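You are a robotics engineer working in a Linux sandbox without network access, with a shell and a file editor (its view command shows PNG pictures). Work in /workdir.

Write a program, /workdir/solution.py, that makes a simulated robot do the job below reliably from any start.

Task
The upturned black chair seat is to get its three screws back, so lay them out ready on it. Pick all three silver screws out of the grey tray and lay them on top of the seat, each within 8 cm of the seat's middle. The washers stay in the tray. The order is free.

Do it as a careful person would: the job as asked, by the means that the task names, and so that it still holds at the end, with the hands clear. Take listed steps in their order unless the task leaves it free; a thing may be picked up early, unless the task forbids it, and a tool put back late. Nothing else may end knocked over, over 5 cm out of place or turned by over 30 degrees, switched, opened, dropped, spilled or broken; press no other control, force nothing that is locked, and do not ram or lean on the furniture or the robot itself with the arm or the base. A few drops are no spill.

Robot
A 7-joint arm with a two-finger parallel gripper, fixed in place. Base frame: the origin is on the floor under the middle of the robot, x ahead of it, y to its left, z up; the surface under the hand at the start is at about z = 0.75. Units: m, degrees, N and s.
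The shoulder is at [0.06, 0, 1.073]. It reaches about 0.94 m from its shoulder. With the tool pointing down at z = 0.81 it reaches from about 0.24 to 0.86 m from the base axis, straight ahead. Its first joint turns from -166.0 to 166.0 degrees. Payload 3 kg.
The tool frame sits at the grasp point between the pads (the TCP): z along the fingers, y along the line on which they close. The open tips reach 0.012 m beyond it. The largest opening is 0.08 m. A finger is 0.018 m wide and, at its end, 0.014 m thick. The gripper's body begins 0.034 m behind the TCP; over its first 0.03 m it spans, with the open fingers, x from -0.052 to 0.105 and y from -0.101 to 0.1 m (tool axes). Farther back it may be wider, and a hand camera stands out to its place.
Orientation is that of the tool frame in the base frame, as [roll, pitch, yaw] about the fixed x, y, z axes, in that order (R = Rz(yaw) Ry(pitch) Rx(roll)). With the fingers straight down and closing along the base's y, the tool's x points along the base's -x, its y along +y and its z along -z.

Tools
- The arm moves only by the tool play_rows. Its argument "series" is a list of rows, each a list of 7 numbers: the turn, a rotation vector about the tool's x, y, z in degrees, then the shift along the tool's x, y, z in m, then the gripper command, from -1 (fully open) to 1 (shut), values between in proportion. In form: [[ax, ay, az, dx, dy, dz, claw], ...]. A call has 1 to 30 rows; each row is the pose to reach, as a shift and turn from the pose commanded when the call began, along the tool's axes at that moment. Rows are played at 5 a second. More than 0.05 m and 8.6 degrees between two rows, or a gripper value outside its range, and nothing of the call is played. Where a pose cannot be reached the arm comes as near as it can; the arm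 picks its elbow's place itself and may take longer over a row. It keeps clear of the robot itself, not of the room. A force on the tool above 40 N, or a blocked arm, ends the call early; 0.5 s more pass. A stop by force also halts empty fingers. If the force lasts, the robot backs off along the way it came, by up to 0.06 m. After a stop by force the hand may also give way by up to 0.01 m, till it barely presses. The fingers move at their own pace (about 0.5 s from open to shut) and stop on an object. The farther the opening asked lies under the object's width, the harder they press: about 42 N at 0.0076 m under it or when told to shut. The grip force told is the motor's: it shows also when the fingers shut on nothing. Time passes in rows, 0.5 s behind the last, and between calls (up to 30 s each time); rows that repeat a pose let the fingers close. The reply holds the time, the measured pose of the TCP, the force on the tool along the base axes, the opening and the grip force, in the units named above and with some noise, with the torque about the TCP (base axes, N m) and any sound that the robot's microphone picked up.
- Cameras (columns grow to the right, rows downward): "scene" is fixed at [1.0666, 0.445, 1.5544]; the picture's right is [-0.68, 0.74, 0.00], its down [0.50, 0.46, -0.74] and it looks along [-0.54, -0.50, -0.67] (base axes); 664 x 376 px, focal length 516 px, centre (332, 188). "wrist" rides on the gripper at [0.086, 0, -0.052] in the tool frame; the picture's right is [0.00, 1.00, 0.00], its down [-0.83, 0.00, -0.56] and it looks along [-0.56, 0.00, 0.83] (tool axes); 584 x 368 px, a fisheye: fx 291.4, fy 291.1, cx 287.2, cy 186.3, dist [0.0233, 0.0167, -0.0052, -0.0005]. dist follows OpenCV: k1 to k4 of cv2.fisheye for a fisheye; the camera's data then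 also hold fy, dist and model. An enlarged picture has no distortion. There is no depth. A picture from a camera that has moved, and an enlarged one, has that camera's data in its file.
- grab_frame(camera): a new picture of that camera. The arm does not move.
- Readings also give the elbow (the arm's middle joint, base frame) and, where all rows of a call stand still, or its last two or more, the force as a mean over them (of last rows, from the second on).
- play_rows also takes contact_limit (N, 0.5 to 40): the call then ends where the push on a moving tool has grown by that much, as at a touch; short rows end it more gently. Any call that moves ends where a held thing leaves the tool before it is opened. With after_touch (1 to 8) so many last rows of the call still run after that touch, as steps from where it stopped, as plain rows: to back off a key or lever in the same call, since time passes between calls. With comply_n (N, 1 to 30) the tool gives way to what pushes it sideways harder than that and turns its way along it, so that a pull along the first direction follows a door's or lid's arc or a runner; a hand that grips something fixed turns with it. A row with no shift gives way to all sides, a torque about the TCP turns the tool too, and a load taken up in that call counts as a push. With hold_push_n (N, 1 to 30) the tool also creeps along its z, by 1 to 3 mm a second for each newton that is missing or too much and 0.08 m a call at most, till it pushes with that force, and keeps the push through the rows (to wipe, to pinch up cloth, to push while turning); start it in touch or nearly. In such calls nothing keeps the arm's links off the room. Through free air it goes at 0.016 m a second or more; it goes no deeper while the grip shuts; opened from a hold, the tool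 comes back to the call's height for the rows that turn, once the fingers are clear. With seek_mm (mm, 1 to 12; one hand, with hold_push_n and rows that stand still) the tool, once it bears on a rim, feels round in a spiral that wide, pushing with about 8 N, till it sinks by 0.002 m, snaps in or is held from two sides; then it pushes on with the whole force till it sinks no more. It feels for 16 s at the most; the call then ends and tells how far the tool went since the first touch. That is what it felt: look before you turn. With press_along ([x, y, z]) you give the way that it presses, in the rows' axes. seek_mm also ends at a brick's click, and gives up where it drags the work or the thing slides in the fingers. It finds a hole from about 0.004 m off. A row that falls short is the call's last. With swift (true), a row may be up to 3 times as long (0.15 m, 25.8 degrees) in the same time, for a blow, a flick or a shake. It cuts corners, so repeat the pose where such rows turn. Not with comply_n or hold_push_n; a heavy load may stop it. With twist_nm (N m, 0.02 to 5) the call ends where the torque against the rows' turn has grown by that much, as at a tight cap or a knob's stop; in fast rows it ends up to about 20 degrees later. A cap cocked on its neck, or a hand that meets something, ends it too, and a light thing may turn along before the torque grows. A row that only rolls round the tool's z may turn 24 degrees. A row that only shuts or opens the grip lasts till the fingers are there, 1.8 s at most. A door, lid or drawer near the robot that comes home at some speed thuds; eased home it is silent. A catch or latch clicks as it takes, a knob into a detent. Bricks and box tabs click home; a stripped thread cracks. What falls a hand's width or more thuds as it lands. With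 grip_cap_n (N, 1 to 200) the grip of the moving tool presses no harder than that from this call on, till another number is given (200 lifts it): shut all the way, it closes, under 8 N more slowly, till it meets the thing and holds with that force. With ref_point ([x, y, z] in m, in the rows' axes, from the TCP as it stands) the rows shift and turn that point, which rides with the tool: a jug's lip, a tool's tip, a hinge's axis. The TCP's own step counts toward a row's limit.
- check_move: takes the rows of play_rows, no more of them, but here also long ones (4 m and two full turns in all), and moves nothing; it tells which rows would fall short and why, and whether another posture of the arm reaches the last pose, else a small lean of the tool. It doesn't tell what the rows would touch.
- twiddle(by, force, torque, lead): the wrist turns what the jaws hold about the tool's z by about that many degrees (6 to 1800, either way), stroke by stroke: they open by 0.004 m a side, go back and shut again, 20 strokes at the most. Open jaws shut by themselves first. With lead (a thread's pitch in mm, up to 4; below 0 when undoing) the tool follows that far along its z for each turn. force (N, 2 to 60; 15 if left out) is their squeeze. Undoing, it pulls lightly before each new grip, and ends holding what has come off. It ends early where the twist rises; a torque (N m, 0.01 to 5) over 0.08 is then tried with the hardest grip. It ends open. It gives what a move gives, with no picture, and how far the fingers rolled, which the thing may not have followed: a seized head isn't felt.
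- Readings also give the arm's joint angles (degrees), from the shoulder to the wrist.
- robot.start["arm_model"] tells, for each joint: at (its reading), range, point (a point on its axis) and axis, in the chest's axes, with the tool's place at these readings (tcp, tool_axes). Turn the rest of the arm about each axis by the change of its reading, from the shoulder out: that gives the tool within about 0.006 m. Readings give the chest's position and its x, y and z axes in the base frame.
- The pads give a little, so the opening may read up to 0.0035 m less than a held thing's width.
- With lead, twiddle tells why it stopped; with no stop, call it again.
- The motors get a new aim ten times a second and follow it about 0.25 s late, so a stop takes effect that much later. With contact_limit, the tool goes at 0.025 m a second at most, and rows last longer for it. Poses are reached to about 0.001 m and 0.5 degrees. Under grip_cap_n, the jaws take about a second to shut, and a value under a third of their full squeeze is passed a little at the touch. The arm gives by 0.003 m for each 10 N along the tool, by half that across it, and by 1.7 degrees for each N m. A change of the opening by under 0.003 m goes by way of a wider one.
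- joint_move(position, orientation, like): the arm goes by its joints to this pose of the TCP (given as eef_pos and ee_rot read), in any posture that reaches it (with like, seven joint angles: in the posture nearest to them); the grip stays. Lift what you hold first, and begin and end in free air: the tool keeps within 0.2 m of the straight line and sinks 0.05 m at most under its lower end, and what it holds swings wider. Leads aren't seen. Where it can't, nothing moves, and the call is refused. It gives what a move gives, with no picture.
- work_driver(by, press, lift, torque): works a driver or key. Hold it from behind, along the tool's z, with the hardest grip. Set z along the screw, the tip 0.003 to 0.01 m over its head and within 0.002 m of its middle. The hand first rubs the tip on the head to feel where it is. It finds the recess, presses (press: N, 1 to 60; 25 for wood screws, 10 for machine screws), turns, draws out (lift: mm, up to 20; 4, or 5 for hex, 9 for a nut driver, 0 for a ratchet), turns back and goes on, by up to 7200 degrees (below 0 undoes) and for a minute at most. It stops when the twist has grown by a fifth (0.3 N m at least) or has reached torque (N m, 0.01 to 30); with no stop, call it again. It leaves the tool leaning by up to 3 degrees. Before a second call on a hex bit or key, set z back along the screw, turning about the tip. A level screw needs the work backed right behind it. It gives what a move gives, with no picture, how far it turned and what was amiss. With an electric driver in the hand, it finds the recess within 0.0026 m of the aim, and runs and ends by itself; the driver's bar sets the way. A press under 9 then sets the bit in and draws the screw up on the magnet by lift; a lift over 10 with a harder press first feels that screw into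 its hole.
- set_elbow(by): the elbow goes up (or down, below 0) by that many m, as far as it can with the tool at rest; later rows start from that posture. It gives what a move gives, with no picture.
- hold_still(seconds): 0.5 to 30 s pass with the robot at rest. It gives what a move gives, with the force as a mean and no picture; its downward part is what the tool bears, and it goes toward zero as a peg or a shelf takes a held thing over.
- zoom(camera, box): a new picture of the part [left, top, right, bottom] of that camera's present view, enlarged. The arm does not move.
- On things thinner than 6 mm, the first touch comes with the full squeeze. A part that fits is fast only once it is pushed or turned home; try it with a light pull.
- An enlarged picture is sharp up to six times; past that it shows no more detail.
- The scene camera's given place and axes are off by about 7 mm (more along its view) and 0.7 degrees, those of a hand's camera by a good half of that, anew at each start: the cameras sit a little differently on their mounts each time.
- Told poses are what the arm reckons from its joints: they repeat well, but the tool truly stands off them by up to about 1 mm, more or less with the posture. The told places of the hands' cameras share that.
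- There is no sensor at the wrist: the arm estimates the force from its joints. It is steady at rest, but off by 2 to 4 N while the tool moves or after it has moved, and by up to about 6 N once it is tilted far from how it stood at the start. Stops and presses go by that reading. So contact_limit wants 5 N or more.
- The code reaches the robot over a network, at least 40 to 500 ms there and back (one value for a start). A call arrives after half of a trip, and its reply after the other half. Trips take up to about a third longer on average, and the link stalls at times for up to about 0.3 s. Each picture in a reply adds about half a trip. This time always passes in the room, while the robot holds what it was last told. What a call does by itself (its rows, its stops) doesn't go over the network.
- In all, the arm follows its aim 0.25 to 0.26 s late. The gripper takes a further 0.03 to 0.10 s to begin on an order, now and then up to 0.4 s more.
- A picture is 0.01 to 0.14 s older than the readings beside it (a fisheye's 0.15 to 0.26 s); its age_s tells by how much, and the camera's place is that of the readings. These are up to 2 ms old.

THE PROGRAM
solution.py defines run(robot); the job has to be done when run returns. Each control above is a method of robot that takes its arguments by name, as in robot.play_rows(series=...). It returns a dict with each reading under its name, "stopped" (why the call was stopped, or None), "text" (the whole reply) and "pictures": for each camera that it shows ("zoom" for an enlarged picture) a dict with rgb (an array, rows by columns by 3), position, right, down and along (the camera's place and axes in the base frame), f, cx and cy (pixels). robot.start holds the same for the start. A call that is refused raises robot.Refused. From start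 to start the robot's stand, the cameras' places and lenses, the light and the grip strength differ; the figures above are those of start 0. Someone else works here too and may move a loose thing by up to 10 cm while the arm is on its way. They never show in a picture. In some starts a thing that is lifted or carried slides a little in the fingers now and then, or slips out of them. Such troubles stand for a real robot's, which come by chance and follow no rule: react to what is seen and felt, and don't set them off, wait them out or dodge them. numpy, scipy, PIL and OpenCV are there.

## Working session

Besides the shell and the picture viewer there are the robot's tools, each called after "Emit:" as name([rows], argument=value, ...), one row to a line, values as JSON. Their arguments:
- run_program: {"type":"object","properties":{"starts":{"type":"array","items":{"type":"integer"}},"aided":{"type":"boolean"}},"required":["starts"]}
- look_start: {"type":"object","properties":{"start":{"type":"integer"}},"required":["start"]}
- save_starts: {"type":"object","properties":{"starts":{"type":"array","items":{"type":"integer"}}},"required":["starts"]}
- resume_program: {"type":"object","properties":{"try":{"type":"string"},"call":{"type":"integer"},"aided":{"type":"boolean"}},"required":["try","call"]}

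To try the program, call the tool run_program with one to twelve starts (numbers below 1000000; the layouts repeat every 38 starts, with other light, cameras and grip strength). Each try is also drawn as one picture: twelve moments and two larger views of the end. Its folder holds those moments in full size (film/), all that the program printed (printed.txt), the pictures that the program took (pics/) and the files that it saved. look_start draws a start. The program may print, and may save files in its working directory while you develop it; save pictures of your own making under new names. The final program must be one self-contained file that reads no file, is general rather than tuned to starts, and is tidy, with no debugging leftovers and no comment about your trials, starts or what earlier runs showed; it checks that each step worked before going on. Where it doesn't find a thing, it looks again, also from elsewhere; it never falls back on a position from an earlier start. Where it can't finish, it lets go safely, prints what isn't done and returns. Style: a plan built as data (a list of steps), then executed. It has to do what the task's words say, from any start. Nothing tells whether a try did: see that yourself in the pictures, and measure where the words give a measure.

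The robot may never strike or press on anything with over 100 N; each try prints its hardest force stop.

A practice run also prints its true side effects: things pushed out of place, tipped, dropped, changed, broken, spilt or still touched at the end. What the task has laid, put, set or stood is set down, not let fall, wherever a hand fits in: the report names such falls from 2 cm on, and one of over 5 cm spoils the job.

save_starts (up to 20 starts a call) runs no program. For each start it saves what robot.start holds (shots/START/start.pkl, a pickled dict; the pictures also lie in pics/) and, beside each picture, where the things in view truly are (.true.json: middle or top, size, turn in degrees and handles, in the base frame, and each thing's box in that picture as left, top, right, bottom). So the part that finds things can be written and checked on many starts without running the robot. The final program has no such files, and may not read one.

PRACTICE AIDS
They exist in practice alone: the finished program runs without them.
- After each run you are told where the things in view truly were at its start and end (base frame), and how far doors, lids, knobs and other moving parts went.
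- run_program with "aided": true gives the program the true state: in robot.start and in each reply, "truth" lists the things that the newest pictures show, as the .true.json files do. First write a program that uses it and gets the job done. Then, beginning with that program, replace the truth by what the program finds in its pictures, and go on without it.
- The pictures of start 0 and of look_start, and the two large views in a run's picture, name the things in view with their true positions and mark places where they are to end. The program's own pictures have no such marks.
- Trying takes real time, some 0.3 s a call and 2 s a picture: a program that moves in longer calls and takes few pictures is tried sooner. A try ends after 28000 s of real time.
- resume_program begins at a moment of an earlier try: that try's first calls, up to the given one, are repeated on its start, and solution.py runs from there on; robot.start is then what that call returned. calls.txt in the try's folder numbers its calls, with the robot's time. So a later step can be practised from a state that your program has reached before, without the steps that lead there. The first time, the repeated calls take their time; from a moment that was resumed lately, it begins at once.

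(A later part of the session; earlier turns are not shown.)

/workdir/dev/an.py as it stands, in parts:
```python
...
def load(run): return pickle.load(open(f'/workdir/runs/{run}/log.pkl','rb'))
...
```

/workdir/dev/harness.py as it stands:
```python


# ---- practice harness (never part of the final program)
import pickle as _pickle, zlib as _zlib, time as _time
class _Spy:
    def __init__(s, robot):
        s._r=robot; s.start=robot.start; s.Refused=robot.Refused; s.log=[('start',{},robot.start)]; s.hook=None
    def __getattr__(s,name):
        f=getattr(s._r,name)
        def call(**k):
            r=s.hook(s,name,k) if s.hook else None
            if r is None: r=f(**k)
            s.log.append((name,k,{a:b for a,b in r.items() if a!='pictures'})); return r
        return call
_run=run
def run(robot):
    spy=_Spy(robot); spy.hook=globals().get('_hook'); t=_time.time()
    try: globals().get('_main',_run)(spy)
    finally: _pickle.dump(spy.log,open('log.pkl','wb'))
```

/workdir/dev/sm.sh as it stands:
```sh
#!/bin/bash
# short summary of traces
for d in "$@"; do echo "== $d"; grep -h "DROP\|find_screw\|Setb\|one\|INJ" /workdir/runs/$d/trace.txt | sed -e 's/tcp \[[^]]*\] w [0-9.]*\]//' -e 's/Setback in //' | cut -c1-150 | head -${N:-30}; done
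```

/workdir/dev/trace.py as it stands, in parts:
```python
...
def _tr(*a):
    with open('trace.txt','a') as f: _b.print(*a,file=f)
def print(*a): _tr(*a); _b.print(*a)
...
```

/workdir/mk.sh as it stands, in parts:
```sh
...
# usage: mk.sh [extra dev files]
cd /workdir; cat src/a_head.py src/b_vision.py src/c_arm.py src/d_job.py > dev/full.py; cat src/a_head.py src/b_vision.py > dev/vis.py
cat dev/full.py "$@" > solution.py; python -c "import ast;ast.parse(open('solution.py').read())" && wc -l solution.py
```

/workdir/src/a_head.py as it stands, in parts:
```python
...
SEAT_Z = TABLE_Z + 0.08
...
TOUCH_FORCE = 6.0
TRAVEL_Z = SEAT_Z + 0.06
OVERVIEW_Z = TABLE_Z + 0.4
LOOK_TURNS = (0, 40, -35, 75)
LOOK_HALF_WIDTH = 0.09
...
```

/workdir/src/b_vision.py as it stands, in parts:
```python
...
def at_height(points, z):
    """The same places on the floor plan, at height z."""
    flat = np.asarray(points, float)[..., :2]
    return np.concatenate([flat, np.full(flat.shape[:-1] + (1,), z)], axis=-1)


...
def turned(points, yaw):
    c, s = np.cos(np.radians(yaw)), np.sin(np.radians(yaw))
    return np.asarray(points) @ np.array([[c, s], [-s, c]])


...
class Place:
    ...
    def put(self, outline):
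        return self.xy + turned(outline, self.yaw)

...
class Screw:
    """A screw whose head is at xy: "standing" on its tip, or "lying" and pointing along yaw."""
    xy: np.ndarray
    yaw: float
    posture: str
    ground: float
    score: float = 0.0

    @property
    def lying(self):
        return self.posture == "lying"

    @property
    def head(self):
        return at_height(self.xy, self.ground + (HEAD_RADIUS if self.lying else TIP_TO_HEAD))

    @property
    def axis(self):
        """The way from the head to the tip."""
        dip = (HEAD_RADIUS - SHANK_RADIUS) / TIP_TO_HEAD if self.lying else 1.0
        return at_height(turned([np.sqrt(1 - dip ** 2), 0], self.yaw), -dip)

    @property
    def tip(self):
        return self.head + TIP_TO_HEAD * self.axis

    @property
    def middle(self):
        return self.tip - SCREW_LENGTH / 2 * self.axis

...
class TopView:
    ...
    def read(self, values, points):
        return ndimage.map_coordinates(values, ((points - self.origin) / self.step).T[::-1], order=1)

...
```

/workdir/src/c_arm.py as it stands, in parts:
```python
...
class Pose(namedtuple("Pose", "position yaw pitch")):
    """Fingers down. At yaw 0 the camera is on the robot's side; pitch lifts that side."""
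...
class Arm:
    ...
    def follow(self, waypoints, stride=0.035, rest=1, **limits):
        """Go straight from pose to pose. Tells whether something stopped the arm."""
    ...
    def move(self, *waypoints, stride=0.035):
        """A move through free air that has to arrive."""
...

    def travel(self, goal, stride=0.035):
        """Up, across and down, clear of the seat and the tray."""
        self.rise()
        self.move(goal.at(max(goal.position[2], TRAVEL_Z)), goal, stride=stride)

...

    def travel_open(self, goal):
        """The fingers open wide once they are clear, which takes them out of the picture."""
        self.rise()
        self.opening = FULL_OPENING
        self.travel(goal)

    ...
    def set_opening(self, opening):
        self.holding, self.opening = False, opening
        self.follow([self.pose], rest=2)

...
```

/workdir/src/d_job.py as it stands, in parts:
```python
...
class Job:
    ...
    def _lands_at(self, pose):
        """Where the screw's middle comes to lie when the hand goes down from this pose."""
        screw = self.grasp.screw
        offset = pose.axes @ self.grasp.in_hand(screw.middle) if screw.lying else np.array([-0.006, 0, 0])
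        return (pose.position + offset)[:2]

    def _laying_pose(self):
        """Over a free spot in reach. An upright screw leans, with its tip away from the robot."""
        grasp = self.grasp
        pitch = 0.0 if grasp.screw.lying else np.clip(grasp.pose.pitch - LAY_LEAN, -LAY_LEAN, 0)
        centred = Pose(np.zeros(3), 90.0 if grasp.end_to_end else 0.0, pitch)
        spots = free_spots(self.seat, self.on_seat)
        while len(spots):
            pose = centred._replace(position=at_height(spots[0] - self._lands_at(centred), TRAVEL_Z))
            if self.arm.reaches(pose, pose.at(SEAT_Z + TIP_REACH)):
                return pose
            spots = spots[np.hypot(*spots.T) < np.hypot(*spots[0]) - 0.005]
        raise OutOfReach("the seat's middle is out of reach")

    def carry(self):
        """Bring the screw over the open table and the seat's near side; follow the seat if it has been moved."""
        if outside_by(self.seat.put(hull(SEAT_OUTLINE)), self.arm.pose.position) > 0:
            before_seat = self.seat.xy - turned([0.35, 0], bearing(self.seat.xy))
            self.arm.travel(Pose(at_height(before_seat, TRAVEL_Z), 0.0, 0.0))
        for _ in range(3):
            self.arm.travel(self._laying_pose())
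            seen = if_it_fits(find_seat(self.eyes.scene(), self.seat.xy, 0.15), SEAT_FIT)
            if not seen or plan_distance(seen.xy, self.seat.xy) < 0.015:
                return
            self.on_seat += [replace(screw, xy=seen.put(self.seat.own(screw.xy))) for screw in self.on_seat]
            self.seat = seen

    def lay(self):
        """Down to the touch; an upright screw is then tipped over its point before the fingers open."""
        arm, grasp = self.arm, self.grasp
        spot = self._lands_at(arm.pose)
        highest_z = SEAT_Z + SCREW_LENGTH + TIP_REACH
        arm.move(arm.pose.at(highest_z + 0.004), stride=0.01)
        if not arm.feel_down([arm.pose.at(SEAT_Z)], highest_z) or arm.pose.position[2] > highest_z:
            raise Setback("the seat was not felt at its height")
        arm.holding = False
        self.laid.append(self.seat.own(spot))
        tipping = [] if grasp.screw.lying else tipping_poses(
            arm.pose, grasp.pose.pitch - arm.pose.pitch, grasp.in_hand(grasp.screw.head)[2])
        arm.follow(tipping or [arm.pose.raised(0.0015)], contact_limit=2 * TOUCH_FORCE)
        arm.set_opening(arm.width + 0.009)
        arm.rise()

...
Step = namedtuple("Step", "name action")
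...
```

Emit:
run_program(starts=[101,102,104,106,107,108], aided=true)

```text
start 101: the program ran to its end; ended at 274 s after 136 calls; force stops 0; side effects: screw was dropped, not set down; screw was dropped, not set down; picture: runs/014_start101/film.png
truly, at the start (base frame, m): screw middle [0.475, 0.305, 0.775], turned -90.0 degrees; chair seat centre top [0.843, -0.033, 0.83], turned -90.0 degrees; screw middle [0.495, 0.305, 0.775], turned -90.0 degrees; screw middle [0.515, 0.295, 0.775], turned -90.0 degrees; washer middle [0.543, 0.289, 0.763], turned -50.0 degrees; washer middle [0.458, 0.296, 0.763], turned -30.0 degrees; screw tray middle [0.5, 0.3, 0.77], turned -90.0 degrees; washer middle [0.526, 0.303, 0.763], turned -70.0 degrees; chair seat middle [0.828, -0.018, 0.79], turned -90.0 degrees
truly, at the end (base frame, m): screw middle [0.822, -0.024, 0.834], turned -87.0 degrees; chair seat centre top [0.843, -0.033, 0.83], turned -90.0 degrees; screw middle [0.822, -0.061, 0.834], turned -98.0 degrees; screw middle [0.823, 0.011, 0.834], turned -92.0 degrees; chair seat middle [0.828, -0.018, 0.79], turned -90.0 degrees; flat screwdriver middle [0.818, -0.292, 0.764], turned 6.0 degrees
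truly, parts that move: rocking housing turns from 0 (shut) to 12 (open) degrees: -0 at the start, -0 to -0 on the way, -0 at the end; tension knob turns from 0 (shut) to 2160 (open) degrees: 720 at the start, 720 to 720 on the way, 720 at the end
Setback in 'carry the screw to the seat': the screw slipped out of the fingers
Setback in 'carry the screw to the seat': the screw slipped out of the fingers
Done: 3 screws lie on the seat, 4.3, 0.8, 3.0 cm from its middle.

start 102: the program ran to its end; ended at 224 s after 114 calls; force stops 0; side effects: none; picture: runs/014_start102/film.png
truly, at the start (base frame, m): screw middle [0.475, 0.355, 0.775], turned -90.0 degrees; chair seat centre top [0.843, 0.017, 0.83], turned -90.0 degrees; screw middle [0.495, 0.355, 0.775], turned -90.0 degrees; screw middle [0.515, 0.345, 0.775], turned -90.0 degrees
truly, at the end (base frame, m): screw middle [0.823, -0.005, 0.834], turned -98.0 degrees; chair seat centre top [0.843, 0.017, 0.83], turned -90.0 degrees; screw middle [0.822, 0.03, 0.834], turned -89.0 degrees; screw middle [0.821, 0.065, 0.834], turned -100.0 degrees; chair seat middle [0.828, 0.032, 0.79], turned -90.0 degrees; flat screwdriver middle [0.818, -0.242, 0.764], turned 6.0 degrees
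truly, parts that move: rocking housing turns from 0 (shut) to 12 (open) degrees: -0 at the start, -0 to -0 on the way, -0 at the end; tension knob turns from 0 (shut) to 2160 (open) degrees: 720 at the start, 720 to 720 on the way, 720 at the end
Setback in 'carry the screw to the seat': the screw slipped out of the fingers
Done: 3 screws lie on the seat, 4.0, 0.8, 3.1 cm from its middle.

start 104: the program ran to its end; ended at 229 s after 130 calls; force stops 0; side effects: none; picture: runs/014_start104/film.png
truly, at the start (base frame, m): screw middle [0.475, 0.355, 0.775], turned -90.0 degrees; chair seat centre top [0.843, 0.017, 0.83], turned -90.0 degrees; screw middle [0.495, 0.355, 0.775], turned -90.0 degrees; screw middle [0.515, 0.345, 0.775], turned -90.0 degrees; chair seat middle [0.828, 0.032, 0.79], turned -90.0 degrees; flat screwdriver middle [0.818, -0.242, 0.764], turned 6.0 degrees
truly, at the end (base frame, m): screw middle [0.823, 0.028, 0.834], turned -94.0 degrees; chair seat centre top [0.843, 0.017, 0.83], turned -90.0 degrees; screw middle [0.823, -0.007, 0.834], turned -99.0 degrees; screw middle [0.822, 0.067, 0.834], turned -77.0 degrees; chair seat middle [0.828, 0.032, 0.79], turned -90.0 degrees; flat screwdriver middle [0.818, -0.242, 0.764], turned 6.0 degrees; washer middle [0.817, 0.317, 0.751], turned -90.0 degrees
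truly, parts that move: rocking housing turns from 0 (shut) to 12 (open) degrees: -0 at the start, -0 to -0 on the way, -0 at the end; tension knob turns from 0 (shut) to 2160 (open) degrees: 720 at the start, 720 to 720 on the way, 720 at the end
Setback in 'lift the screw': the screw slipped out of the fingers
Setback in 'carry the screw to the seat': the screw slipped out of the fingers
Done: 3 screws lie on the seat, 4.1, 1.2, 3.4 cm from its middle.

start 106: the program ran to its end; ended at 278 s after 130 calls; force stops 0; side effects: none; picture: runs/014_start106/film.png
truly, at the start (base frame, m): screw middle [0.475, 0.305, 0.775], turned -90.0 degrees; chair seat centre top [0.843, -0.033, 0.83], turned -90.0 degrees; screw middle [0.495, 0.305, 0.775], turned -90.0 degrees; screw middle [0.515, 0.295, 0.775], turned -90.0 degrees; chair seat middle [0.828, -0.018, 0.79], turned -90.0 degrees; washer middle [0.543, 0.289, 0.763], turned -50.0 degrees; screw tray middle [0.5, 0.3, 0.77], turned -90.0 degrees; washer middle [0.458, 0.296, 0.763], turned -30.0 degrees; washer middle [0.526, 0.303, 0.763], turned -70.0 degrees
truly, at the end (base frame, m): screw middle [0.824, -0.02, 0.834], turned 127.0 degrees; chair seat centre top [0.843, -0.033, 0.83], turned -90.0 degrees; screw middle [0.821, -0.057, 0.834], turned -95.0 degrees; screw middle [0.822, 0.016, 0.834], turned -89.0 degrees; chair seat middle [0.828, -0.018, 0.79], turned -90.0 degrees; flat screwdriver middle [0.818, -0.292, 0.764], turned 6.0 degrees
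truly, parts that move: tension knob turns from 0 (shut) to 2160 (open) degrees: 720 at the start, 720 to 720 on the way, 720 at the end; rocking housing turns from 0 (shut) to 12 (open) degrees: -0 at the start, -0 to -0 on the way, -0 at the end
Setback in 'carry the screw to the seat': the screw slipped out of the fingers
Setback in 'carry the screw to the seat': the screw slipped out of the fingers
Done: 3 screws lie on the seat, 4.1, 0.5, 3.4 cm from its middle.

start 107: the program ran to its end; ended at 223 s after 130 calls; force stops 0; side effects: screw was dropped, not set down; picture: runs/014_start107/film.png
truly, at the start (base frame, m): screw middle [0.475, 0.305, 0.775], turned -90.0 degrees; chair seat centre top [0.843, -0.033, 0.83], turned -90.0 degrees; screw middle [0.495, 0.305, 0.775], turned -90.0 degrees; screw middle [0.515, 0.295, 0.775], turned -90.0 degrees
truly, at the end (base frame, m): screw middle [0.821, -0.058, 0.834], turned -95.0 degrees; chair seat centre top [0.843, -0.033, 0.83], turned -90.0 degrees; screw middle [0.822, -0.024, 0.834], turned 64.0 degrees; screw middle [0.822, 0.015, 0.834], turned -95.0 degrees; chair seat middle [0.828, -0.018, 0.79], turned -90.0 degrees; flat screwdriver middle [0.818, -0.292, 0.764], turned 6.0 degrees
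truly, parts that move: rocking housing turns from 0 (shut) to 12 (open) degrees: -0 at the start, -0 to -0 on the way, -0 at the end; tension knob turns from 0 (shut) to 2160 (open) degrees: 720 at the start, 720 to 720 on the way, 720 at the end
Setback in 'carry the screw to the seat': the screw slipped out of the fingers
Setback in 'carry the screw to the seat': the screw slipped out of the fingers
Done: 3 screws lie on the seat, 4.3, 0.8, 3.2 cm from its middle.

start 108: the program ran to its end; ended at 226 s after 132 calls; force stops 0; side effects: none; picture: runs/014_start108/film.png
truly, at the start (base frame, m): screw middle [0.475, 0.305, 0.775], turned -90.0 degrees; chair seat centre top [0.843, -0.033, 0.83], turned -90.0 degrees; screw middle [0.495, 0.305, 0.775], turned -90.0 degrees; screw middle [0.515, 0.295, 0.775], turned -90.0 degrees; washer middle [0.458, 0.296, 0.763], turned -30.0 degrees
truly, at the end (base frame, m): screw middle [0.822, -0.057, 0.834], turned -95.0 degrees; chair seat centre top [0.843, -0.033, 0.83], turned -90.0 degrees; screw middle [0.821, -0.019, 0.834], turned -94.0 degrees; screw middle [0.823, 0.014, 0.834], turned -94.0 degrees; chair seat middle [0.828, -0.018, 0.79], turned -90.0 degrees; flat screwdriver middle [0.818, -0.292, 0.764], turned 6.0 degrees; washer middle [0.817, 0.266, 0.751], turned -90.0 degrees
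truly, parts that move: rocking housing turns from 0 (shut) to 12 (open) degrees: -0 at the start, -0 to -0 on the way, -0 at the end; tension knob turns from 0 (shut) to 2160 (open) degrees: 720 at the start, 720 to 720 on the way, 720 at the end
Setback in 'carry the screw to the seat': the screw slipped out of the fingers
Setback in 'carry the screw to the seat': the screw slipped out of the fingers
Done: 3 screws lie on the seat, 4.0, 0.6, 3.1 cm from its middle.
```

```bash
cd /workdir; dev/sm.sh 014_start101 014_start102 014_start104 014_start106 014_start107 014_start108 | grep -v slipped
```

```text
== 014_start101
[14 find_screw 6s  standing [0.4961 0.3048 0.775 ] yaw 3 s 0.94 grasp yaw 0 p 0 open 0.024 e2e False cost -4.5
INJECTED DROP at [0.486 0.115 0.89 ]
[29 find_screw 1s  standing [0.4857 0.1029 0.763 ] yaw -20 s 0.98 grasp yaw 10 p 0 open 0.024 e2e False cost -4.8
[58 find_screw 5s  standing [0.476  0.3051 0.775 ] yaw 2 s 0.96 grasp yaw 20 p 0 open 0.024 e2e False cost -4.8
INJECTED DROP at [0.478 0.116 0.89 ]
[73 find_screw 1s  standing [0.4793 0.105  0.763 ] yaw -8 s 0.97 grasp yaw 10 p 0 open 0.024 e2e False cost -4.8
[99 find_screw 4s  standing [0.5159 0.2938 0.775 ] yaw 3 s 0.85 grasp yaw 10 p 0 open 0.024 e2e False cost -4.2
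Done: 3 screws lie on the seat, 4.3, 0.8, 3.0 cm from its middle.
== 014_start102
[14 find_screw 6s  standing [0.4755 0.3555 0.775 ] yaw 7 s 0.93 grasp yaw 10 p 0 open 0.024 e2e False cost -4.6
[40 find_screw 5s  standing [0.4959 0.3553 0.775 ] yaw 3 s 0.95 grasp yaw 0 p 0 open 0.024 e2e False cost -4.5
INJECTED DROP at [0.723 0.027 0.89 ]
[57 find_screw 1s  lying [0.7178 0.0321 0.8344] yaw 350 s 0.84 grasp yaw -10 p 0 open 0.024 e2e False cost -4.1
[81 find_screw 5s  standing [0.5141 0.3457 0.775 ] yaw 0 s 0.63 grasp yaw 20 p 0 open 0.024 e2e False cost -3.1
Done: 3 screws lie on the seat, 4.0, 0.8, 3.1 cm from its middle.
== 014_start104
[14 find_screw 6s  standing [0.4956 0.355  0.775 ] yaw 3 s 0.93 grasp yaw 0 p 0 open 0.024 e2e False cost -4.4
[40 find_screw 5s  standing [0.5158 0.3447 0.775 ] yaw 4 s 0.92 grasp yaw 20 p 0 open 0.024 e2e False cost -4.5
INJECTED DROP at [0.516 0.344 0.856]
[55 find_screw 4s  standing [0.4752 0.3554 0.775 ] yaw 1 s 0.96 grasp yaw 20 p 0 open 0.024 e2e False cost -4.8
INJECTED DROP at [0.479 0.054 0.89 ]
[70 find_screw 1s  standing [0.4791 0.0435 0.763 ] yaw -1 s 0.97 grasp yaw 0 p 0 open 0.024 e2e False cost -4.8
[96 find_screw 4s  lying [0.5367 0.3546 0.7664] yaw 259 s 0.81 grasp yaw 69 p 0 open 0.019 e2e False cost 1.6
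Done: 3 screws lie on the seat, 4.1, 1.2, 3.4 cm from its middle.
== 014_start106
[14 find_screw 6s  standing [0.4954 0.3057 0.775 ] yaw 2 s 0.95 grasp yaw 0 p 0 open 0.024 e2e False cost -4.6
INJECTED DROP at [ 0.732 -0.042  0.89 ]
[31 find_screw 1s  lying [ 0.7329 -0.0424  0.8344] yaw -2 s 0.67 grasp yaw -2 p 0 open 0.024 e2e False cost -3.4
[55 find_screw 5s  standing [0.4753 0.306  0.775 ] yaw 2 s 0.96 grasp yaw 20 p 0 open 0.024 e2e False cost -4.8
INJECTED DROP at [0.476 0.201 0.89 ]
[70 find_screw 3s  lying [0.48   0.1709 0.7544] yaw 103 s 0.90 grasp yaw 83 p 0 open 0.026 e2e False cost -1.0
[96 find_screw 5s  standing [0.5152 0.2949 0.775 ] yaw 1 s 0.88 grasp yaw 10 p 0 open 0.024 e2e False cost -4.3
Done: 3 screws lie on the seat, 4.1, 0.5, 3.4 cm from its middle.
== 014_start107
[14 find_screw 6s  standing [0.4754 0.3049 0.775 ] yaw 6 s 0.94 grasp yaw 10 p 0 open 0.024 e2e False cost -4.6
[40 find_screw 5s  standing [0.4952 0.305  0.775 ] yaw -6 s 0.95 grasp yaw 0 p 0 open 0.024 e2e False cost -4.6
INJECTED DROP at [0.485 0.13  0.89 ]
[55 find_screw 1s  standing [0.4846 0.1237 0.763 ] yaw 3 s 0.98 grasp yaw 10 p 0 open 0.024 e2e False cost -4.9
INJECTED DROP at [0.483 0.091 0.89 ]
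[70 find_screw 1s  lying [0.4901 0.0588 0.7544] yaw 105 s 0.89 grasp yaw 5 p 0 open 0.039 e2e True cost 1.3
[96 find_screw 5s  standing [0.5146 0.2943 0.775 ] yaw 2 s 0.85 grasp yaw 10 p 0 open 0.024 e2e False cost -4.2
Done: 3 screws lie on the seat, 4.3, 0.8, 3.2 cm from its middle.
== 014_start108
[14 find_screw 6s  standing [0.4749 0.306  0.775 ] yaw 4 s 0.94 grasp yaw 10 p 0 open 0.024 e2e False cost -4.6
[40 find_screw 5s  standing [0.4951 0.3056 0.775 ] yaw 2 s 0.95 grasp yaw 0 p 0 open 0.024 e2e False cost -4.6
INJECTED DROP at [ 0.51  -0.009  0.89 ]
[57 find_screw 2s  standing [ 0.5218 -0.0089  0.763 ] yaw -1 s 0.94 grasp yaw 0 p -15 open 0.024 e2e False cost -2.2
INJECTED DROP at [ 0.654 -0.014  0.889]
[74 find_screw 2s  lying [ 0.6644 -0.0174  0.8344] yaw 171 s 0.88 grasp yaw -9 p 0 open 0.024 e2e False cost -4.3
[98 find_screw 5s  standing [0.5149 0.2953 0.775 ] yaw -1 s 0.78 grasp yaw 10 p 0 open 0.024 e2e False cost -3.9
Done: 3 screws lie on the seat, 4.0, 0.6, 3.1 cm from its middle.
```

```bash
cd /workdir && cat > dev/ed.py <<'E'
def sub(path,*pairs):
    s=open(path).read()
    for a,b in pairs:
        assert s.count(a)==1,(path,a,s.count(a)); s=s.replace(a,b)
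    open(path,'w').write(s)
def between(path,a,b,new):
    s=open(path).read(); i=s.index(a); j=s.index(b,i) if b else len(s); open(path,'w').write(s[:i]+new+s[j:])
A,B,C,D=('/workdir/src/'+n for n in ('a_head.py','b_vision.py','c_arm.py','d_job.py'))
E
cd dev && python - <<'E'
from ed import *
sub(A,("TRAVEL_Z = SEAT_Z + 0.06\n","TRAVEL_Z = SEAT_Z + 0.06\nCARRY_Z = SEAT_Z + 0.045\n"))
between(C,"    def travel(self","    def travel_open",'''    @property
    def clear_z(self):
        return CARRY_Z if self.holding else TRAVEL_Z

    def rise(self):
        if self.pose.position[2] < self.clear_z - 0.004:
            self.move(self.pose.at(self.clear_z), stride=0.012)

    def travel(self, goal):
        """Up, across and down, clear of the seat and the tray."""
        self.rise()
        self.move(goal.at(max(goal.position[2], self.clear_z)), goal)

''')
sub(D,("self._lands_at(centred), TRAVEL_Z)","self._lands_at(centred), CARRY_Z)"),("at_height(before_seat, TRAVEL_Z)","at_height(before_seat, CARRY_Z)"),
("        arm.move(arm.pose.at(highest_z + 0.004), stride=0.01)\n",""))
E
cat > move.py <<'E'


_S={}
_bp2=build_plan
def _shove(job,what,rng):
    raw=job.arm.robot._r; a=Arm(raw); a.pose=job.arm.pose; a.axes=job.arm.axes; a.opening=job.arm.opening
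    back,op=job.arm.pose,job.arm.opening
    a.rise(); a.opening=0.0
    if what=='tray':
        d=turned([rng.uniform(0.05,0.1),0],rng.uniform(70,230)); side=rng.choice([-1,1])
        p=Pose(at_height(job.tray.put(np.array([rng.uniform(-0.02,0.02),0.052*side])),0.79),job.tray.yaw,0)
        a.opening=0.04; a.travel(p); a.opening=0.0; a.follow([p],rest=5,grip_cap_n=20)
        q=Pose(p.position+[*d,0],p.yaw+rng.uniform(-25,25),0); a.follow([q],stride=rng.choice([0.004,0.03])); a.set_opening(0.04)
    else:
        if what=='seat': p=Pose(at_height(job.seat.xy+[-0.29,rng.uniform(-0.08,0.08)],0.81),0,0); d=[rng.uniform(0.08,0.125),0]
        else: p=Pose(at_height(job.seat.xy+[-0.1,0.285],0.815),0,0); d=[0,-0.1]
        a.travel(p); a.follow([Pose(p.position+[*d,0],0,0)],stride=0.004); a.follow([Pose(a.pose.position-0.1*np.array([*d,0]),0,0)])
    a.rise(); a.opening=op; a.travel(back.at(max(back.position[2],0.89))); a.follow([back]); job.arm.pose=a.pose; job.arm.axes=a.axes
    _tr('INJECTED MOVE',what,np.round(d,3))
def build_plan(job):
    plan=_bp2(job)
    if 'rng' not in _S:
        rng=_S['rng']=np.random.default_rng(_zlib.crc32(job.arm.robot.start['pictures']['wrist']['rgb'].tobytes()))
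        what=rng.choice(['tray','tray','seat','seatside'])
        names=['approach the screw','find a screw','check the wrist camera','measure the seat and the tray'] if what=='tray' else ['find a screw','inspect the screws on the seat','approach the screw']
        at=rng.choice([i for i,s in enumerate(plan) if s.name in names]); _tr('INJ before',at,plan[at].name)
        plan.insert(at,Step('shove',lambda j:_shove(j,what,rng)))
    return plan
E
cd .. && ./mk.sh dev/trace.py dev/move.py dev/harness.py
```

```text
1182 solution.py
```

Emit:
run_program(starts=[111,112,113,114,115,116,117,118], aided=true)

```text
start 111: the program ran to its end; ended at 184 s after 102 calls; force stops 0; side effects: none; picture: runs/015_start111/film.png
truly, at the start (base frame, m): screw middle [0.475, 0.305, 0.775], turned -90.0 degrees; chair seat centre top [0.843, -0.033, 0.83], turned -90.0 degrees; screw middle [0.495, 0.305, 0.775], turned -90.0 degrees; screw middle [0.515, 0.295, 0.775], turned -90.0 degrees; washer middle [0.458, 0.296, 0.763], turned -30.0 degrees; screw tray middle [0.5, 0.3, 0.77], turned -90.0 degrees; washer middle [0.526, 0.303, 0.763], turned -70.0 degrees; washer middle [0.543, 0.289, 0.763], turned -50.0 degrees; cross-head screwdriver middle [0.666, 0.35, 0.764], turned -95.0 degrees
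truly, at the end (base frame, m): screw middle [0.82, -0.021, 0.834], turned -98.0 degrees; chair seat centre top [0.843, -0.033, 0.83], turned -90.0 degrees; screw middle [0.821, -0.056, 0.834], turned -89.0 degrees; screw middle [0.82, 0.018, 0.834], turned -76.0 degrees; chair seat middle [0.828, -0.018, 0.79], turned -90.0 degrees; flat screwdriver middle [0.818, -0.292, 0.764], turned 6.0 degrees
truly, parts that move: rocking housing turns from 0 (shut) to 12 (open) degrees: -0 at the start, -0 to -0 on the way, -0 at the end; tension knob turns from 0 (shut) to 2160 (open) degrees: 720 at the start, 720 to 720 on the way, 720 at the end
Done: 3 screws lie on the seat, 4.1, 0.8, 3.4 cm from its middle.

start 112: the program ran to its end; ended at 200 s after 104 calls; force stops 1, the hardest at 44 N; side effects: none; picture: runs/015_start112/film.png
truly, at the start (base frame, m): screw middle [0.475, 0.305, 0.775], turned -90.0 degrees; chair seat centre top [0.843, -0.033, 0.83], turned -90.0 degrees; screw middle [0.495, 0.305, 0.775], turned -90.0 degrees; screw middle [0.515, 0.295, 0.775], turned -90.0 degrees; washer middle [0.458, 0.296, 0.763], turned -30.0 degrees; screw tray middle [0.5, 0.3, 0.77], turned -90.0 degrees; washer middle [0.543, 0.289, 0.763], turned -50.0 degrees
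truly, at the end (base frame, m): screw middle [0.82, -0.021, 0.834], turned -90.0 degrees; chair seat centre top [0.843, -0.033, 0.83], turned -90.0 degrees; screw middle [0.82, -0.058, 0.834], turned -89.0 degrees; screw middle [0.819, 0.014, 0.834], turned -92.0 degrees; chair seat middle [0.828, -0.018, 0.79], turned -90.0 degrees; flat screwdriver middle [0.818, -0.292, 0.764], turned 6.0 degrees
truly, parts that move: rocking housing turns from 0 (shut) to 12 (open) degrees: -0 at the start, -0 to -0 on the way, -0 at the end; tension knob turns from 0 (shut) to 2160 (open) degrees: 720 at the start, 720 to 720 on the way, 720 at the end
Done: 3 screws lie on the seat, 4.3, 0.6, 3.2 cm from its middle.

start 113: the program ran to its end; ended at 199 s after 107 calls; force stops 1, the hardest at 44 N; side effects: none; picture: runs/015_start113/film.png
truly, at the start (base frame, m): screw middle [0.475, 0.305, 0.775], turned -90.0 degrees; chair seat centre top [0.843, -0.033, 0.83], turned -90.0 degrees; screw middle [0.495, 0.305, 0.775], turned -90.0 degrees; screw middle [0.515, 0.295, 0.775], turned -90.0 degrees
truly, at the end (base frame, m): screw middle [0.82, -0.02, 0.834], turned -93.0 degrees; chair seat centre top [0.843, -0.033, 0.83], turned -90.0 degrees; screw middle [0.822, -0.055, 0.834], turned -88.0 degrees; screw middle [0.822, 0.015, 0.834], turned -95.0 degrees; chair seat middle [0.828, -0.018, 0.79], turned -90.0 degrees; flat screwdriver middle [0.818, -0.292, 0.764], turned 6.0 degrees; washer middle [0.817, 0.267, 0.751], turned -90.0 degrees
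truly, parts that move: rocking housing turns from 0 (shut) to 12 (open) degrees: -0 at the start, -0 to -0 on the way, -0 at the end; tension knob turns from 0 (shut) to 2160 (open) degrees: 720 at the start, 720 to 720 on the way, 720 at the end
Done: 3 screws lie on the seat, 3.9, 0.9, 3.1 cm from its middle.

start 114: the program ran to its end; ended at 187 s after 102 calls; force stops 0; side effects: screw tray was pushed out of place; picture: runs/015_start114/film.png
truly, at the start (base frame, m): screw middle [0.425, 0.255, 0.775], turned -90.0 degrees; chair seat centre top [0.793, -0.083, 0.83], turned -90.0 degrees; screw middle [0.445, 0.255, 0.775], turned -90.0 degrees; screw middle [0.465, 0.245, 0.775], turned -90.0 degrees; washer middle [0.408, 0.246, 0.763], turned -30.0 degrees; screw tray middle [0.45, 0.25, 0.77], turned -90.0 degrees; washer middle [0.476, 0.253, 0.763], turned -70.0 degrees; washer middle [0.493, 0.239, 0.763], turned -50.0 degrees
truly, at the end (base frame, m): screw middle [0.771, -0.108, 0.834], turned -97.0 degrees; chair seat centre top [0.793, -0.083, 0.83], turned -90.0 degrees; screw middle [0.77, -0.068, 0.834], turned -91.0 degrees; screw middle [0.771, -0.032, 0.834], turned -99.0 degrees; chair seat middle [0.778, -0.068, 0.79], turned -90.0 degrees; flat screwdriver middle [0.768, -0.342, 0.764], turned 6.0 degrees; washer middle [0.767, 0.216, 0.751], turned -90.0 degrees
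truly, parts that move: rocking housing turns from 0 (shut) to 12 (open) degrees: -0 at the start, -0 to -0 on the way, -0 at the end; tension knob turns from 0 (shut) to 2160 (open) degrees: 720 at the start, 720 to 720 on the way, 720 at the end
Done: 3 screws lie on the seat, 4.2, 0.3, 3.4 cm from its middle.

start 115: the program ran to its end; ended at 204 s after 113 calls; force stops 0; side effects: screw tray was pushed out of place; picture: runs/015_start115/film.png
truly, at the start (base frame, m): screw middle [0.425, 0.305, 0.775], turned -90.0 degrees; chair seat centre top [0.793, -0.033, 0.83], turned -90.0 degrees; screw middle [0.445, 0.305, 0.775], turned -90.0 degrees; screw middle [0.465, 0.295, 0.775], turned -90.0 degrees; chair seat middle [0.778, -0.018, 0.79], turned -90.0 degrees; flat screwdriver middle [0.768, -0.292, 0.764], turned 6.0 degrees; tension knob middle [0.714, -0.489, 0.846], turned to 720.0 degrees (shut 0.0, open 2160.0)
truly, at the end (base frame, m): screw middle [0.773, -0.021, 0.834], turned -96.0 degrees; chair seat centre top [0.793, -0.033, 0.83], turned -90.0 degrees; screw middle [0.772, -0.055, 0.834], turned -89.0 degrees; screw middle [0.772, 0.015, 0.834], turned -109.0 degrees; chair seat middle [0.778, -0.018, 0.79], turned -90.0 degrees; flat screwdriver middle [0.768, -0.292, 0.764], turned 6.0 degrees; washer middle [0.767, 0.267, 0.751], turned -90.0 degrees
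truly, parts that move: tension knob turns from 0 (shut) to 2160 (open) degrees: 720 at the start, 720 to 720 on the way, 720 at the end; rocking housing turns from 0 (shut) to 12 (open) degrees: -0 at the start, -0 to -0 on the way, -0 at the end
Setback in 'approach the screw': the screw is not where it was seen
Done: 3 screws lie on the seat, 4.0, 0.8, 3.1 cm from its middle.

start 116: the program ran to its end; ended at 191 s after 102 calls; force stops 0; side effects: screw tray was pushed out of place; picture: runs/015_start116/film.png
truly, at the start (base frame, m): screw middle [0.475, 0.355, 0.775], turned -90.0 degrees; chair seat centre top [0.843, 0.017, 0.83], turned -90.0 degrees; screw middle [0.495, 0.355, 0.775], turned -90.0 degrees; screw middle [0.515, 0.345, 0.775], turned -90.0 degrees
truly, at the end (base frame, m): screw middle [0.82, 0.064, 0.834], turned -91.0 degrees; chair seat centre top [0.843, 0.017, 0.83], turned -90.0 degrees; screw middle [0.822, -0.003, 0.834], turned -85.0 degrees; screw middle [0.82, 0.027, 0.834], turned -92.0 degrees; chair seat middle [0.828, 0.032, 0.79], turned -90.0 degrees; flat screwdriver middle [0.818, -0.242, 0.764], turned 6.0 degrees; washer middle [0.817, 0.317, 0.751], turned -90.0 degrees
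truly, parts that move: rocking housing turns from 0 (shut) to 12 (open) degrees: -0 at the start, -0 to -0 on the way, -0 at the end; tension knob turns from 0 (shut) to 2160 (open) degrees: 720 at the start, 720 to 720 on the way, 720 at the end
Done: 3 screws lie on the seat, 3.5, 0.7, 3.2 cm from its middle.

start 117: the program ran to its end; ended at 2158 s after 1075 calls; force stops 0; side effects: screw tray was pushed out of place; picture: runs/015_start117/film.png
truly, at the start (base frame, m): screw middle [0.475, 0.305, 0.775], turned -90.0 degrees; chair seat centre top [0.843, -0.033, 0.83], turned -90.0 degrees; screw middle [0.495, 0.305, 0.775], turned -90.0 degrees; screw middle [0.515, 0.295, 0.775], turned -90.0 degrees; washer middle [0.458, 0.296, 0.763], turned -30.0 degrees; screw tray middle [0.5, 0.3, 0.77], turned -90.0 degrees; washer middle [0.526, 0.303, 0.763], turned -70.0 degrees; washer middle [0.543, 0.289, 0.763], turned -50.0 degrees; cross-head screwdriver middle [0.666, 0.35, 0.764], turned -95.0 degrees
truly, at the end (base frame, m): chair seat centre top [0.843, -0.033, 0.83], turned -90.0 degrees; screw middle [0.822, -0.053, 0.834], turned -97.0 degrees; chair seat middle [0.828, -0.018, 0.79], turned -90.0 degrees; flat screwdriver middle [0.818, -0.292, 0.764], turned 6.0 degrees; gas lift column middle [0.846, -0.484, 1.078], slid to 0.1 (shut 0.0, open 0.1); tension knob middle [0.764, -0.489, 0.846], turned to 720.0 degrees (shut 0.0, open 2160.0); rocking housing middle [0.819, -0.485, 0.809], turned to -0.0 degrees (shut 0.0, open 12.0); tilt mechanism middle [0.83, -0.485, 0.773], turned -87.0 degrees
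truly, parts that move: rocking housing turns from 0 (shut) to 12 (open) degrees: -0 at the start, -0 to -0 on the way, -0 at the end; tension knob turns from 0 (shut) to 2160 (open) degrees: 720 at the start, 720 to 720 on the way, 720 at the end; gas lift column slides from 0 (shut) to 100 (open) mm: 100 at the start, 100 to 100 on the way, 100 at the end
Setback in 'find a screw': no screw to be seen that the fingers can get at
Setback in 'find a screw': no screw to be seen that the fingers can get at
Setback in 'find a screw': no screw to be seen that the fingers can get at
Setback in 'find a screw': no screw to be seen that the fingers can get at
Setback in 'find a screw': no screw to be seen that the fingers can get at
Setback in 'find a screw': no screw to be seen that the fingers can get at
Setback in 'find a screw': no screw to be seen that the fingers can get at
Setback in 'find a screw': no screw to be seen that the fingers can get at
Setback in 'find a screw': no screw to be seen that the fingers can get at
Setback in 'find a screw': no screw to be seen that the fingers can get at
Setback in 'find a screw': no screw to be seen that the fingers can get at
Setback in 'find a screw': no screw to be seen that the fingers can get at
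Setback in 'find a screw': no screw to be seen that the fingers can get at
Setback in 'find a screw': no screw to be seen that the fingers can get at
Setback in 'find a screw': no screw to be seen that the fingers can get at
Not done: 1 of 3 screws are laid; gave up at 'find a screw'.

start 118: the program ran to its end; ended at 212 s after 103 calls; force stops 0; side effects: screw tray was pushed out of place; picture: runs/015_start118/film.png
truly, at the start (base frame, m): screw middle [0.425, 0.255, 0.775], turned -90.0 degrees; chair seat centre top [0.793, -0.083, 0.83], turned -90.0 degrees; screw middle [0.445, 0.255, 0.775], turned -90.0 degrees; screw middle [0.465, 0.245, 0.775], turned -90.0 degrees; chair seat middle [0.778, -0.068, 0.79], turned -90.0 degrees; washer middle [0.493, 0.239, 0.763], turned -50.0 degrees; screw tray middle [0.45, 0.25, 0.77], turned -90.0 degrees; washer middle [0.408, 0.246, 0.763], turned -30.0 degrees; washer middle [0.476, 0.253, 0.763], turned -70.0 degrees
truly, at the end (base frame, m): screw middle [0.771, -0.069, 0.834], turned -91.0 degrees; chair seat centre top [0.793, -0.083, 0.83], turned -90.0 degrees; screw middle [0.771, -0.104, 0.834], turned -96.0 degrees; screw middle [0.772, -0.034, 0.834], turned -94.0 degrees; chair seat middle [0.778, -0.068, 0.79], turned -90.0 degrees; flat screwdriver middle [0.768, -0.342, 0.764], turned 6.0 degrees; washer middle [0.767, 0.216, 0.751], turned -90.0 degrees
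truly, parts that move: rocking housing turns from 0 (shut) to 12 (open) degrees: -0 at the start, -0 to -0 on the way, -0 at the end; tension knob turns from 0 (shut) to 2160 (open) degrees: 720 at the start, 720 to 720 on the way, 720 at the end
Done: 3 screws lie on the seat, 4.0, 0.8, 3.0 cm from its middle.
```

```bash
cd /workdir; grep -H "INJ" runs/015_*/trace.txt | cut -c6-120; python - <<'E'
import pickle
for s in (111,112,113):
    L=pickle.load(open(f'/workdir/runs/015_start{s}/log.pkl','rb'))
    print(s,'40 N stops among the program\'s own calls:',[i for i,(n,k,r) in enumerate(L) if n=='play_rows' and r['stopped'] and 'limit at' in r['stopped']])
E
cut -c1-190 runs/015_start117/trace.txt | head -22; ls runs/015_start117/pics/*zoom.png | head -12
```

```text
015_start111/trace.txt:INJ before 1 check the wrist camera
015_start111/trace.txt:INJECTED MOVE tray [-0.056  0.001]
015_start112/trace.txt:INJ before 18 inspect the screws on the seat
015_start112/trace.txt:INJECTED MOVE seatside [ 0.  -0.1]
015_start113/trace.txt:INJ before 19 find a screw
015_start113/trace.txt:INJECTED MOVE seatside [ 0.  -0.1]
015_start114/trace.txt:INJ before 25 measure the seat and the tray
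015_start114/trace.txt:INJECTED MOVE tray [-0.045 -0.043]
015_start115/trace.txt:INJ before 20 approach the screw
015_start115/trace.txt:INJECTED MOVE tray [-0.065 -0.053]
015_start116/trace.txt:INJ before 2 measure the seat and the tray
015_start116/trace.txt:INJECTED MOVE tray [-0.083  0.008]
015_start117/trace.txt:INJ before 1 check the wrist camera
015_start117/trace.txt:INJECTED MOVE tray [-0.02   0.068]
015_start118/trace.txt:INJ before 25 measure the seat and the tray
015_start118/trace.txt:INJECTED MOVE tray [-0.009  0.084]
111 40 N stops among the program's own calls: []
112 40 N stops among the program's own calls: []
113 40 N stops among the program's own calls: []
INJ before 1 check the wrist camera
[1 survey 2s tcp [0.44  0.323 1.055] w 0.0801] tray=[0.542 0.29 ] -0 0.64 seat=[ 0.849 -0.003] -0 0.75 shift=[0. 0.]
INJECTED MOVE tray [-0.02   0.068]
[7 calibrate 0s tcp [0.581 0.29  0.94 ] w 0.0801] [[0.00082, 0.00106, 0.0], [0.00132, 0.00046, -0.0031, -0.00163, -0.00284, -0.00207]]
[10 overview 1s tcp [0.577 0.073 1.151] w 0.0801] tray=[0.502 0.367] -22 0.64 seat=[ 0.829 -0.015] -0 0.70 shift=[-0.02  -0.012]
[14 find_screw 6s tcp [0.542 0.369 0.89 ] w 0.0801] standing [0.5152 0.3602 0.775 ] yaw 6 s 0.74 grasp yaw 20 p 0 open 0.024 e2e False cost -3.7
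[16 approach 0s tcp [0.515 0.36  0.845] w 0.0442] 
[19 grip 0s tcp [0.515 0.36  0.787] w 0.0101] 
[21 lift 0s tcp [0.516 0.36  0.875] w 0.0101] 
[25 carry 1s tcp [ 0.83  -0.054  0.876] w 0.0099] tray=[0.504 0.369] -22 0.81 seat=[ 0.829 -0.015] -0 0.70 shift=[-0.02  -0.012]
[29 lay 0s tcp [ 0.819 -0.054  0.89 ] w 0.0190] 
[32 overview 1s tcp [0.553 0.086 1.151] w 0.0801] tray=[0.502 0.368] -22 0.63 seat=[ 0.829 -0.016] 0 0.70 shift=[-0.019 -0.013]
[35 inspect 1s tcp [ 0.829 -0.015  0.955] w 0.0801] [('ly', [0.823, -0.053], 0.78)]
[101 find_screw 57s tcp [ 0.803 -0.171  0.954] w 0.0801] 
Setback in 'find a screw': no screw to be seen that the fingers can get at
[104 overview 1s tcp [0.554 0.088 1.15 ] w 0.0801] tray=[0.502 0.368] -22 0.64 seat=[ 0.829 -0.015] 0 0.69 shift=[-0.02  -0.012]
[170 find_screw 50s tcp [ 0.803 -0.169  0.955] w 0.0801] 
Setback in 'find a screw': no screw to be seen that the fingers can get at
[173 overview 1s tcp [0.552 0.086 1.151] w 0.0801] tray=[0.502 0.368] -22 0.63 seat=[ 0.83  -0.015] 0 0.70 shift=[-0.019 -0.013]
[239 find_screw 53s tcp [ 0.804 -0.169  0.955] w 0.0801] 
Setback in 'find a screw': no screw to be seen that the fingers can get at
[242 overview 1s tcp [0.553 0.087 1.149] w 0.0801] tray=[0.502 0.368] -22 0.63 seat=[ 0.83  -0.016] -0 0.70 shift=[-0.019 -0.013]
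runs/015_start117/pics/025_zoom.png
runs/015_start117/pics/030_zoom.png
runs/015_start117/pics/054_zoom.png
runs/015_start117/pics/058_zoom.png
runs/015_start117/pics/062_zoom.png
runs/015_start117/pics/066_zoom.png
runs/015_start117/pics/070_zoom.png
runs/015_start117/pics/074_zoom.png
runs/015_start117/pics/078_zoom.png
runs/015_start117/pics/082_zoom.png
runs/015_start117/pics/085_zoom.png
runs/015_start117/pics/089_zoom.png
```

```bash
cd /workdir && ls && ls src dev runs | head -80 && wc -l src/*.py && cat mk.sh
```

```text
dev
mk.sh
pics
runs
shots
solution.py
src
start0
tab.py
tab.txt
v
dev:
F.pkl
R.pkl
R_7_0.0.pkl
R_7_0.1.pkl
R_7_0.3.pkl
R_9_0.05.pkl
an.py
base.py
cal.py
calt.py
calt2.py
drop.py
ds.py
e1.py
e2.py
e3.py
ed.py
ev.py
fa.py
feat.py
fing.py
fitprof.py
full.py
geo.py
harness.py
insp.py
mont.py
move.py
ms.pkl
prof.py
rl.py
scatter.py
show.py
sm.sh
t1.py
t2.py
t3.py
thr.py
touch.py
trace.py
truthtab.py
vis.py

runs:
002_start1
004_start0
005_start0
006_start1
006_start2
006_start3
006_start4
006_start5
006_start6
006_start7
006_start8
007_start10
008_start41
008_start42
008_start43
008_start44
008_start45
008_start46
008_start47
008_start48
009_start50
010_start51
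010_start52
010_start53
010_start54
010_start55
010_start56
010_start57
010_start58
010_start59
010_start60
010_start61
010_start62
011_start101
011_start102
   97 src/a_head.py
  362 src/b_vision.py
  305 src/c_arm.py
  347 src/d_job.py
 1111 total
#!/bin/bash
# usage: mk.sh [extra dev files]
cd /workdir; cat src/a_head.py src/b_vision.py src/c_arm.py src/d_job.py > dev/full.py; cat src/a_head.py src/b_vision.py > dev/vis.py
cat dev/full.py "$@" > solution.py; python -c "import ast;ast.parse(open('solution.py').read())" && wc -l solution.py
```

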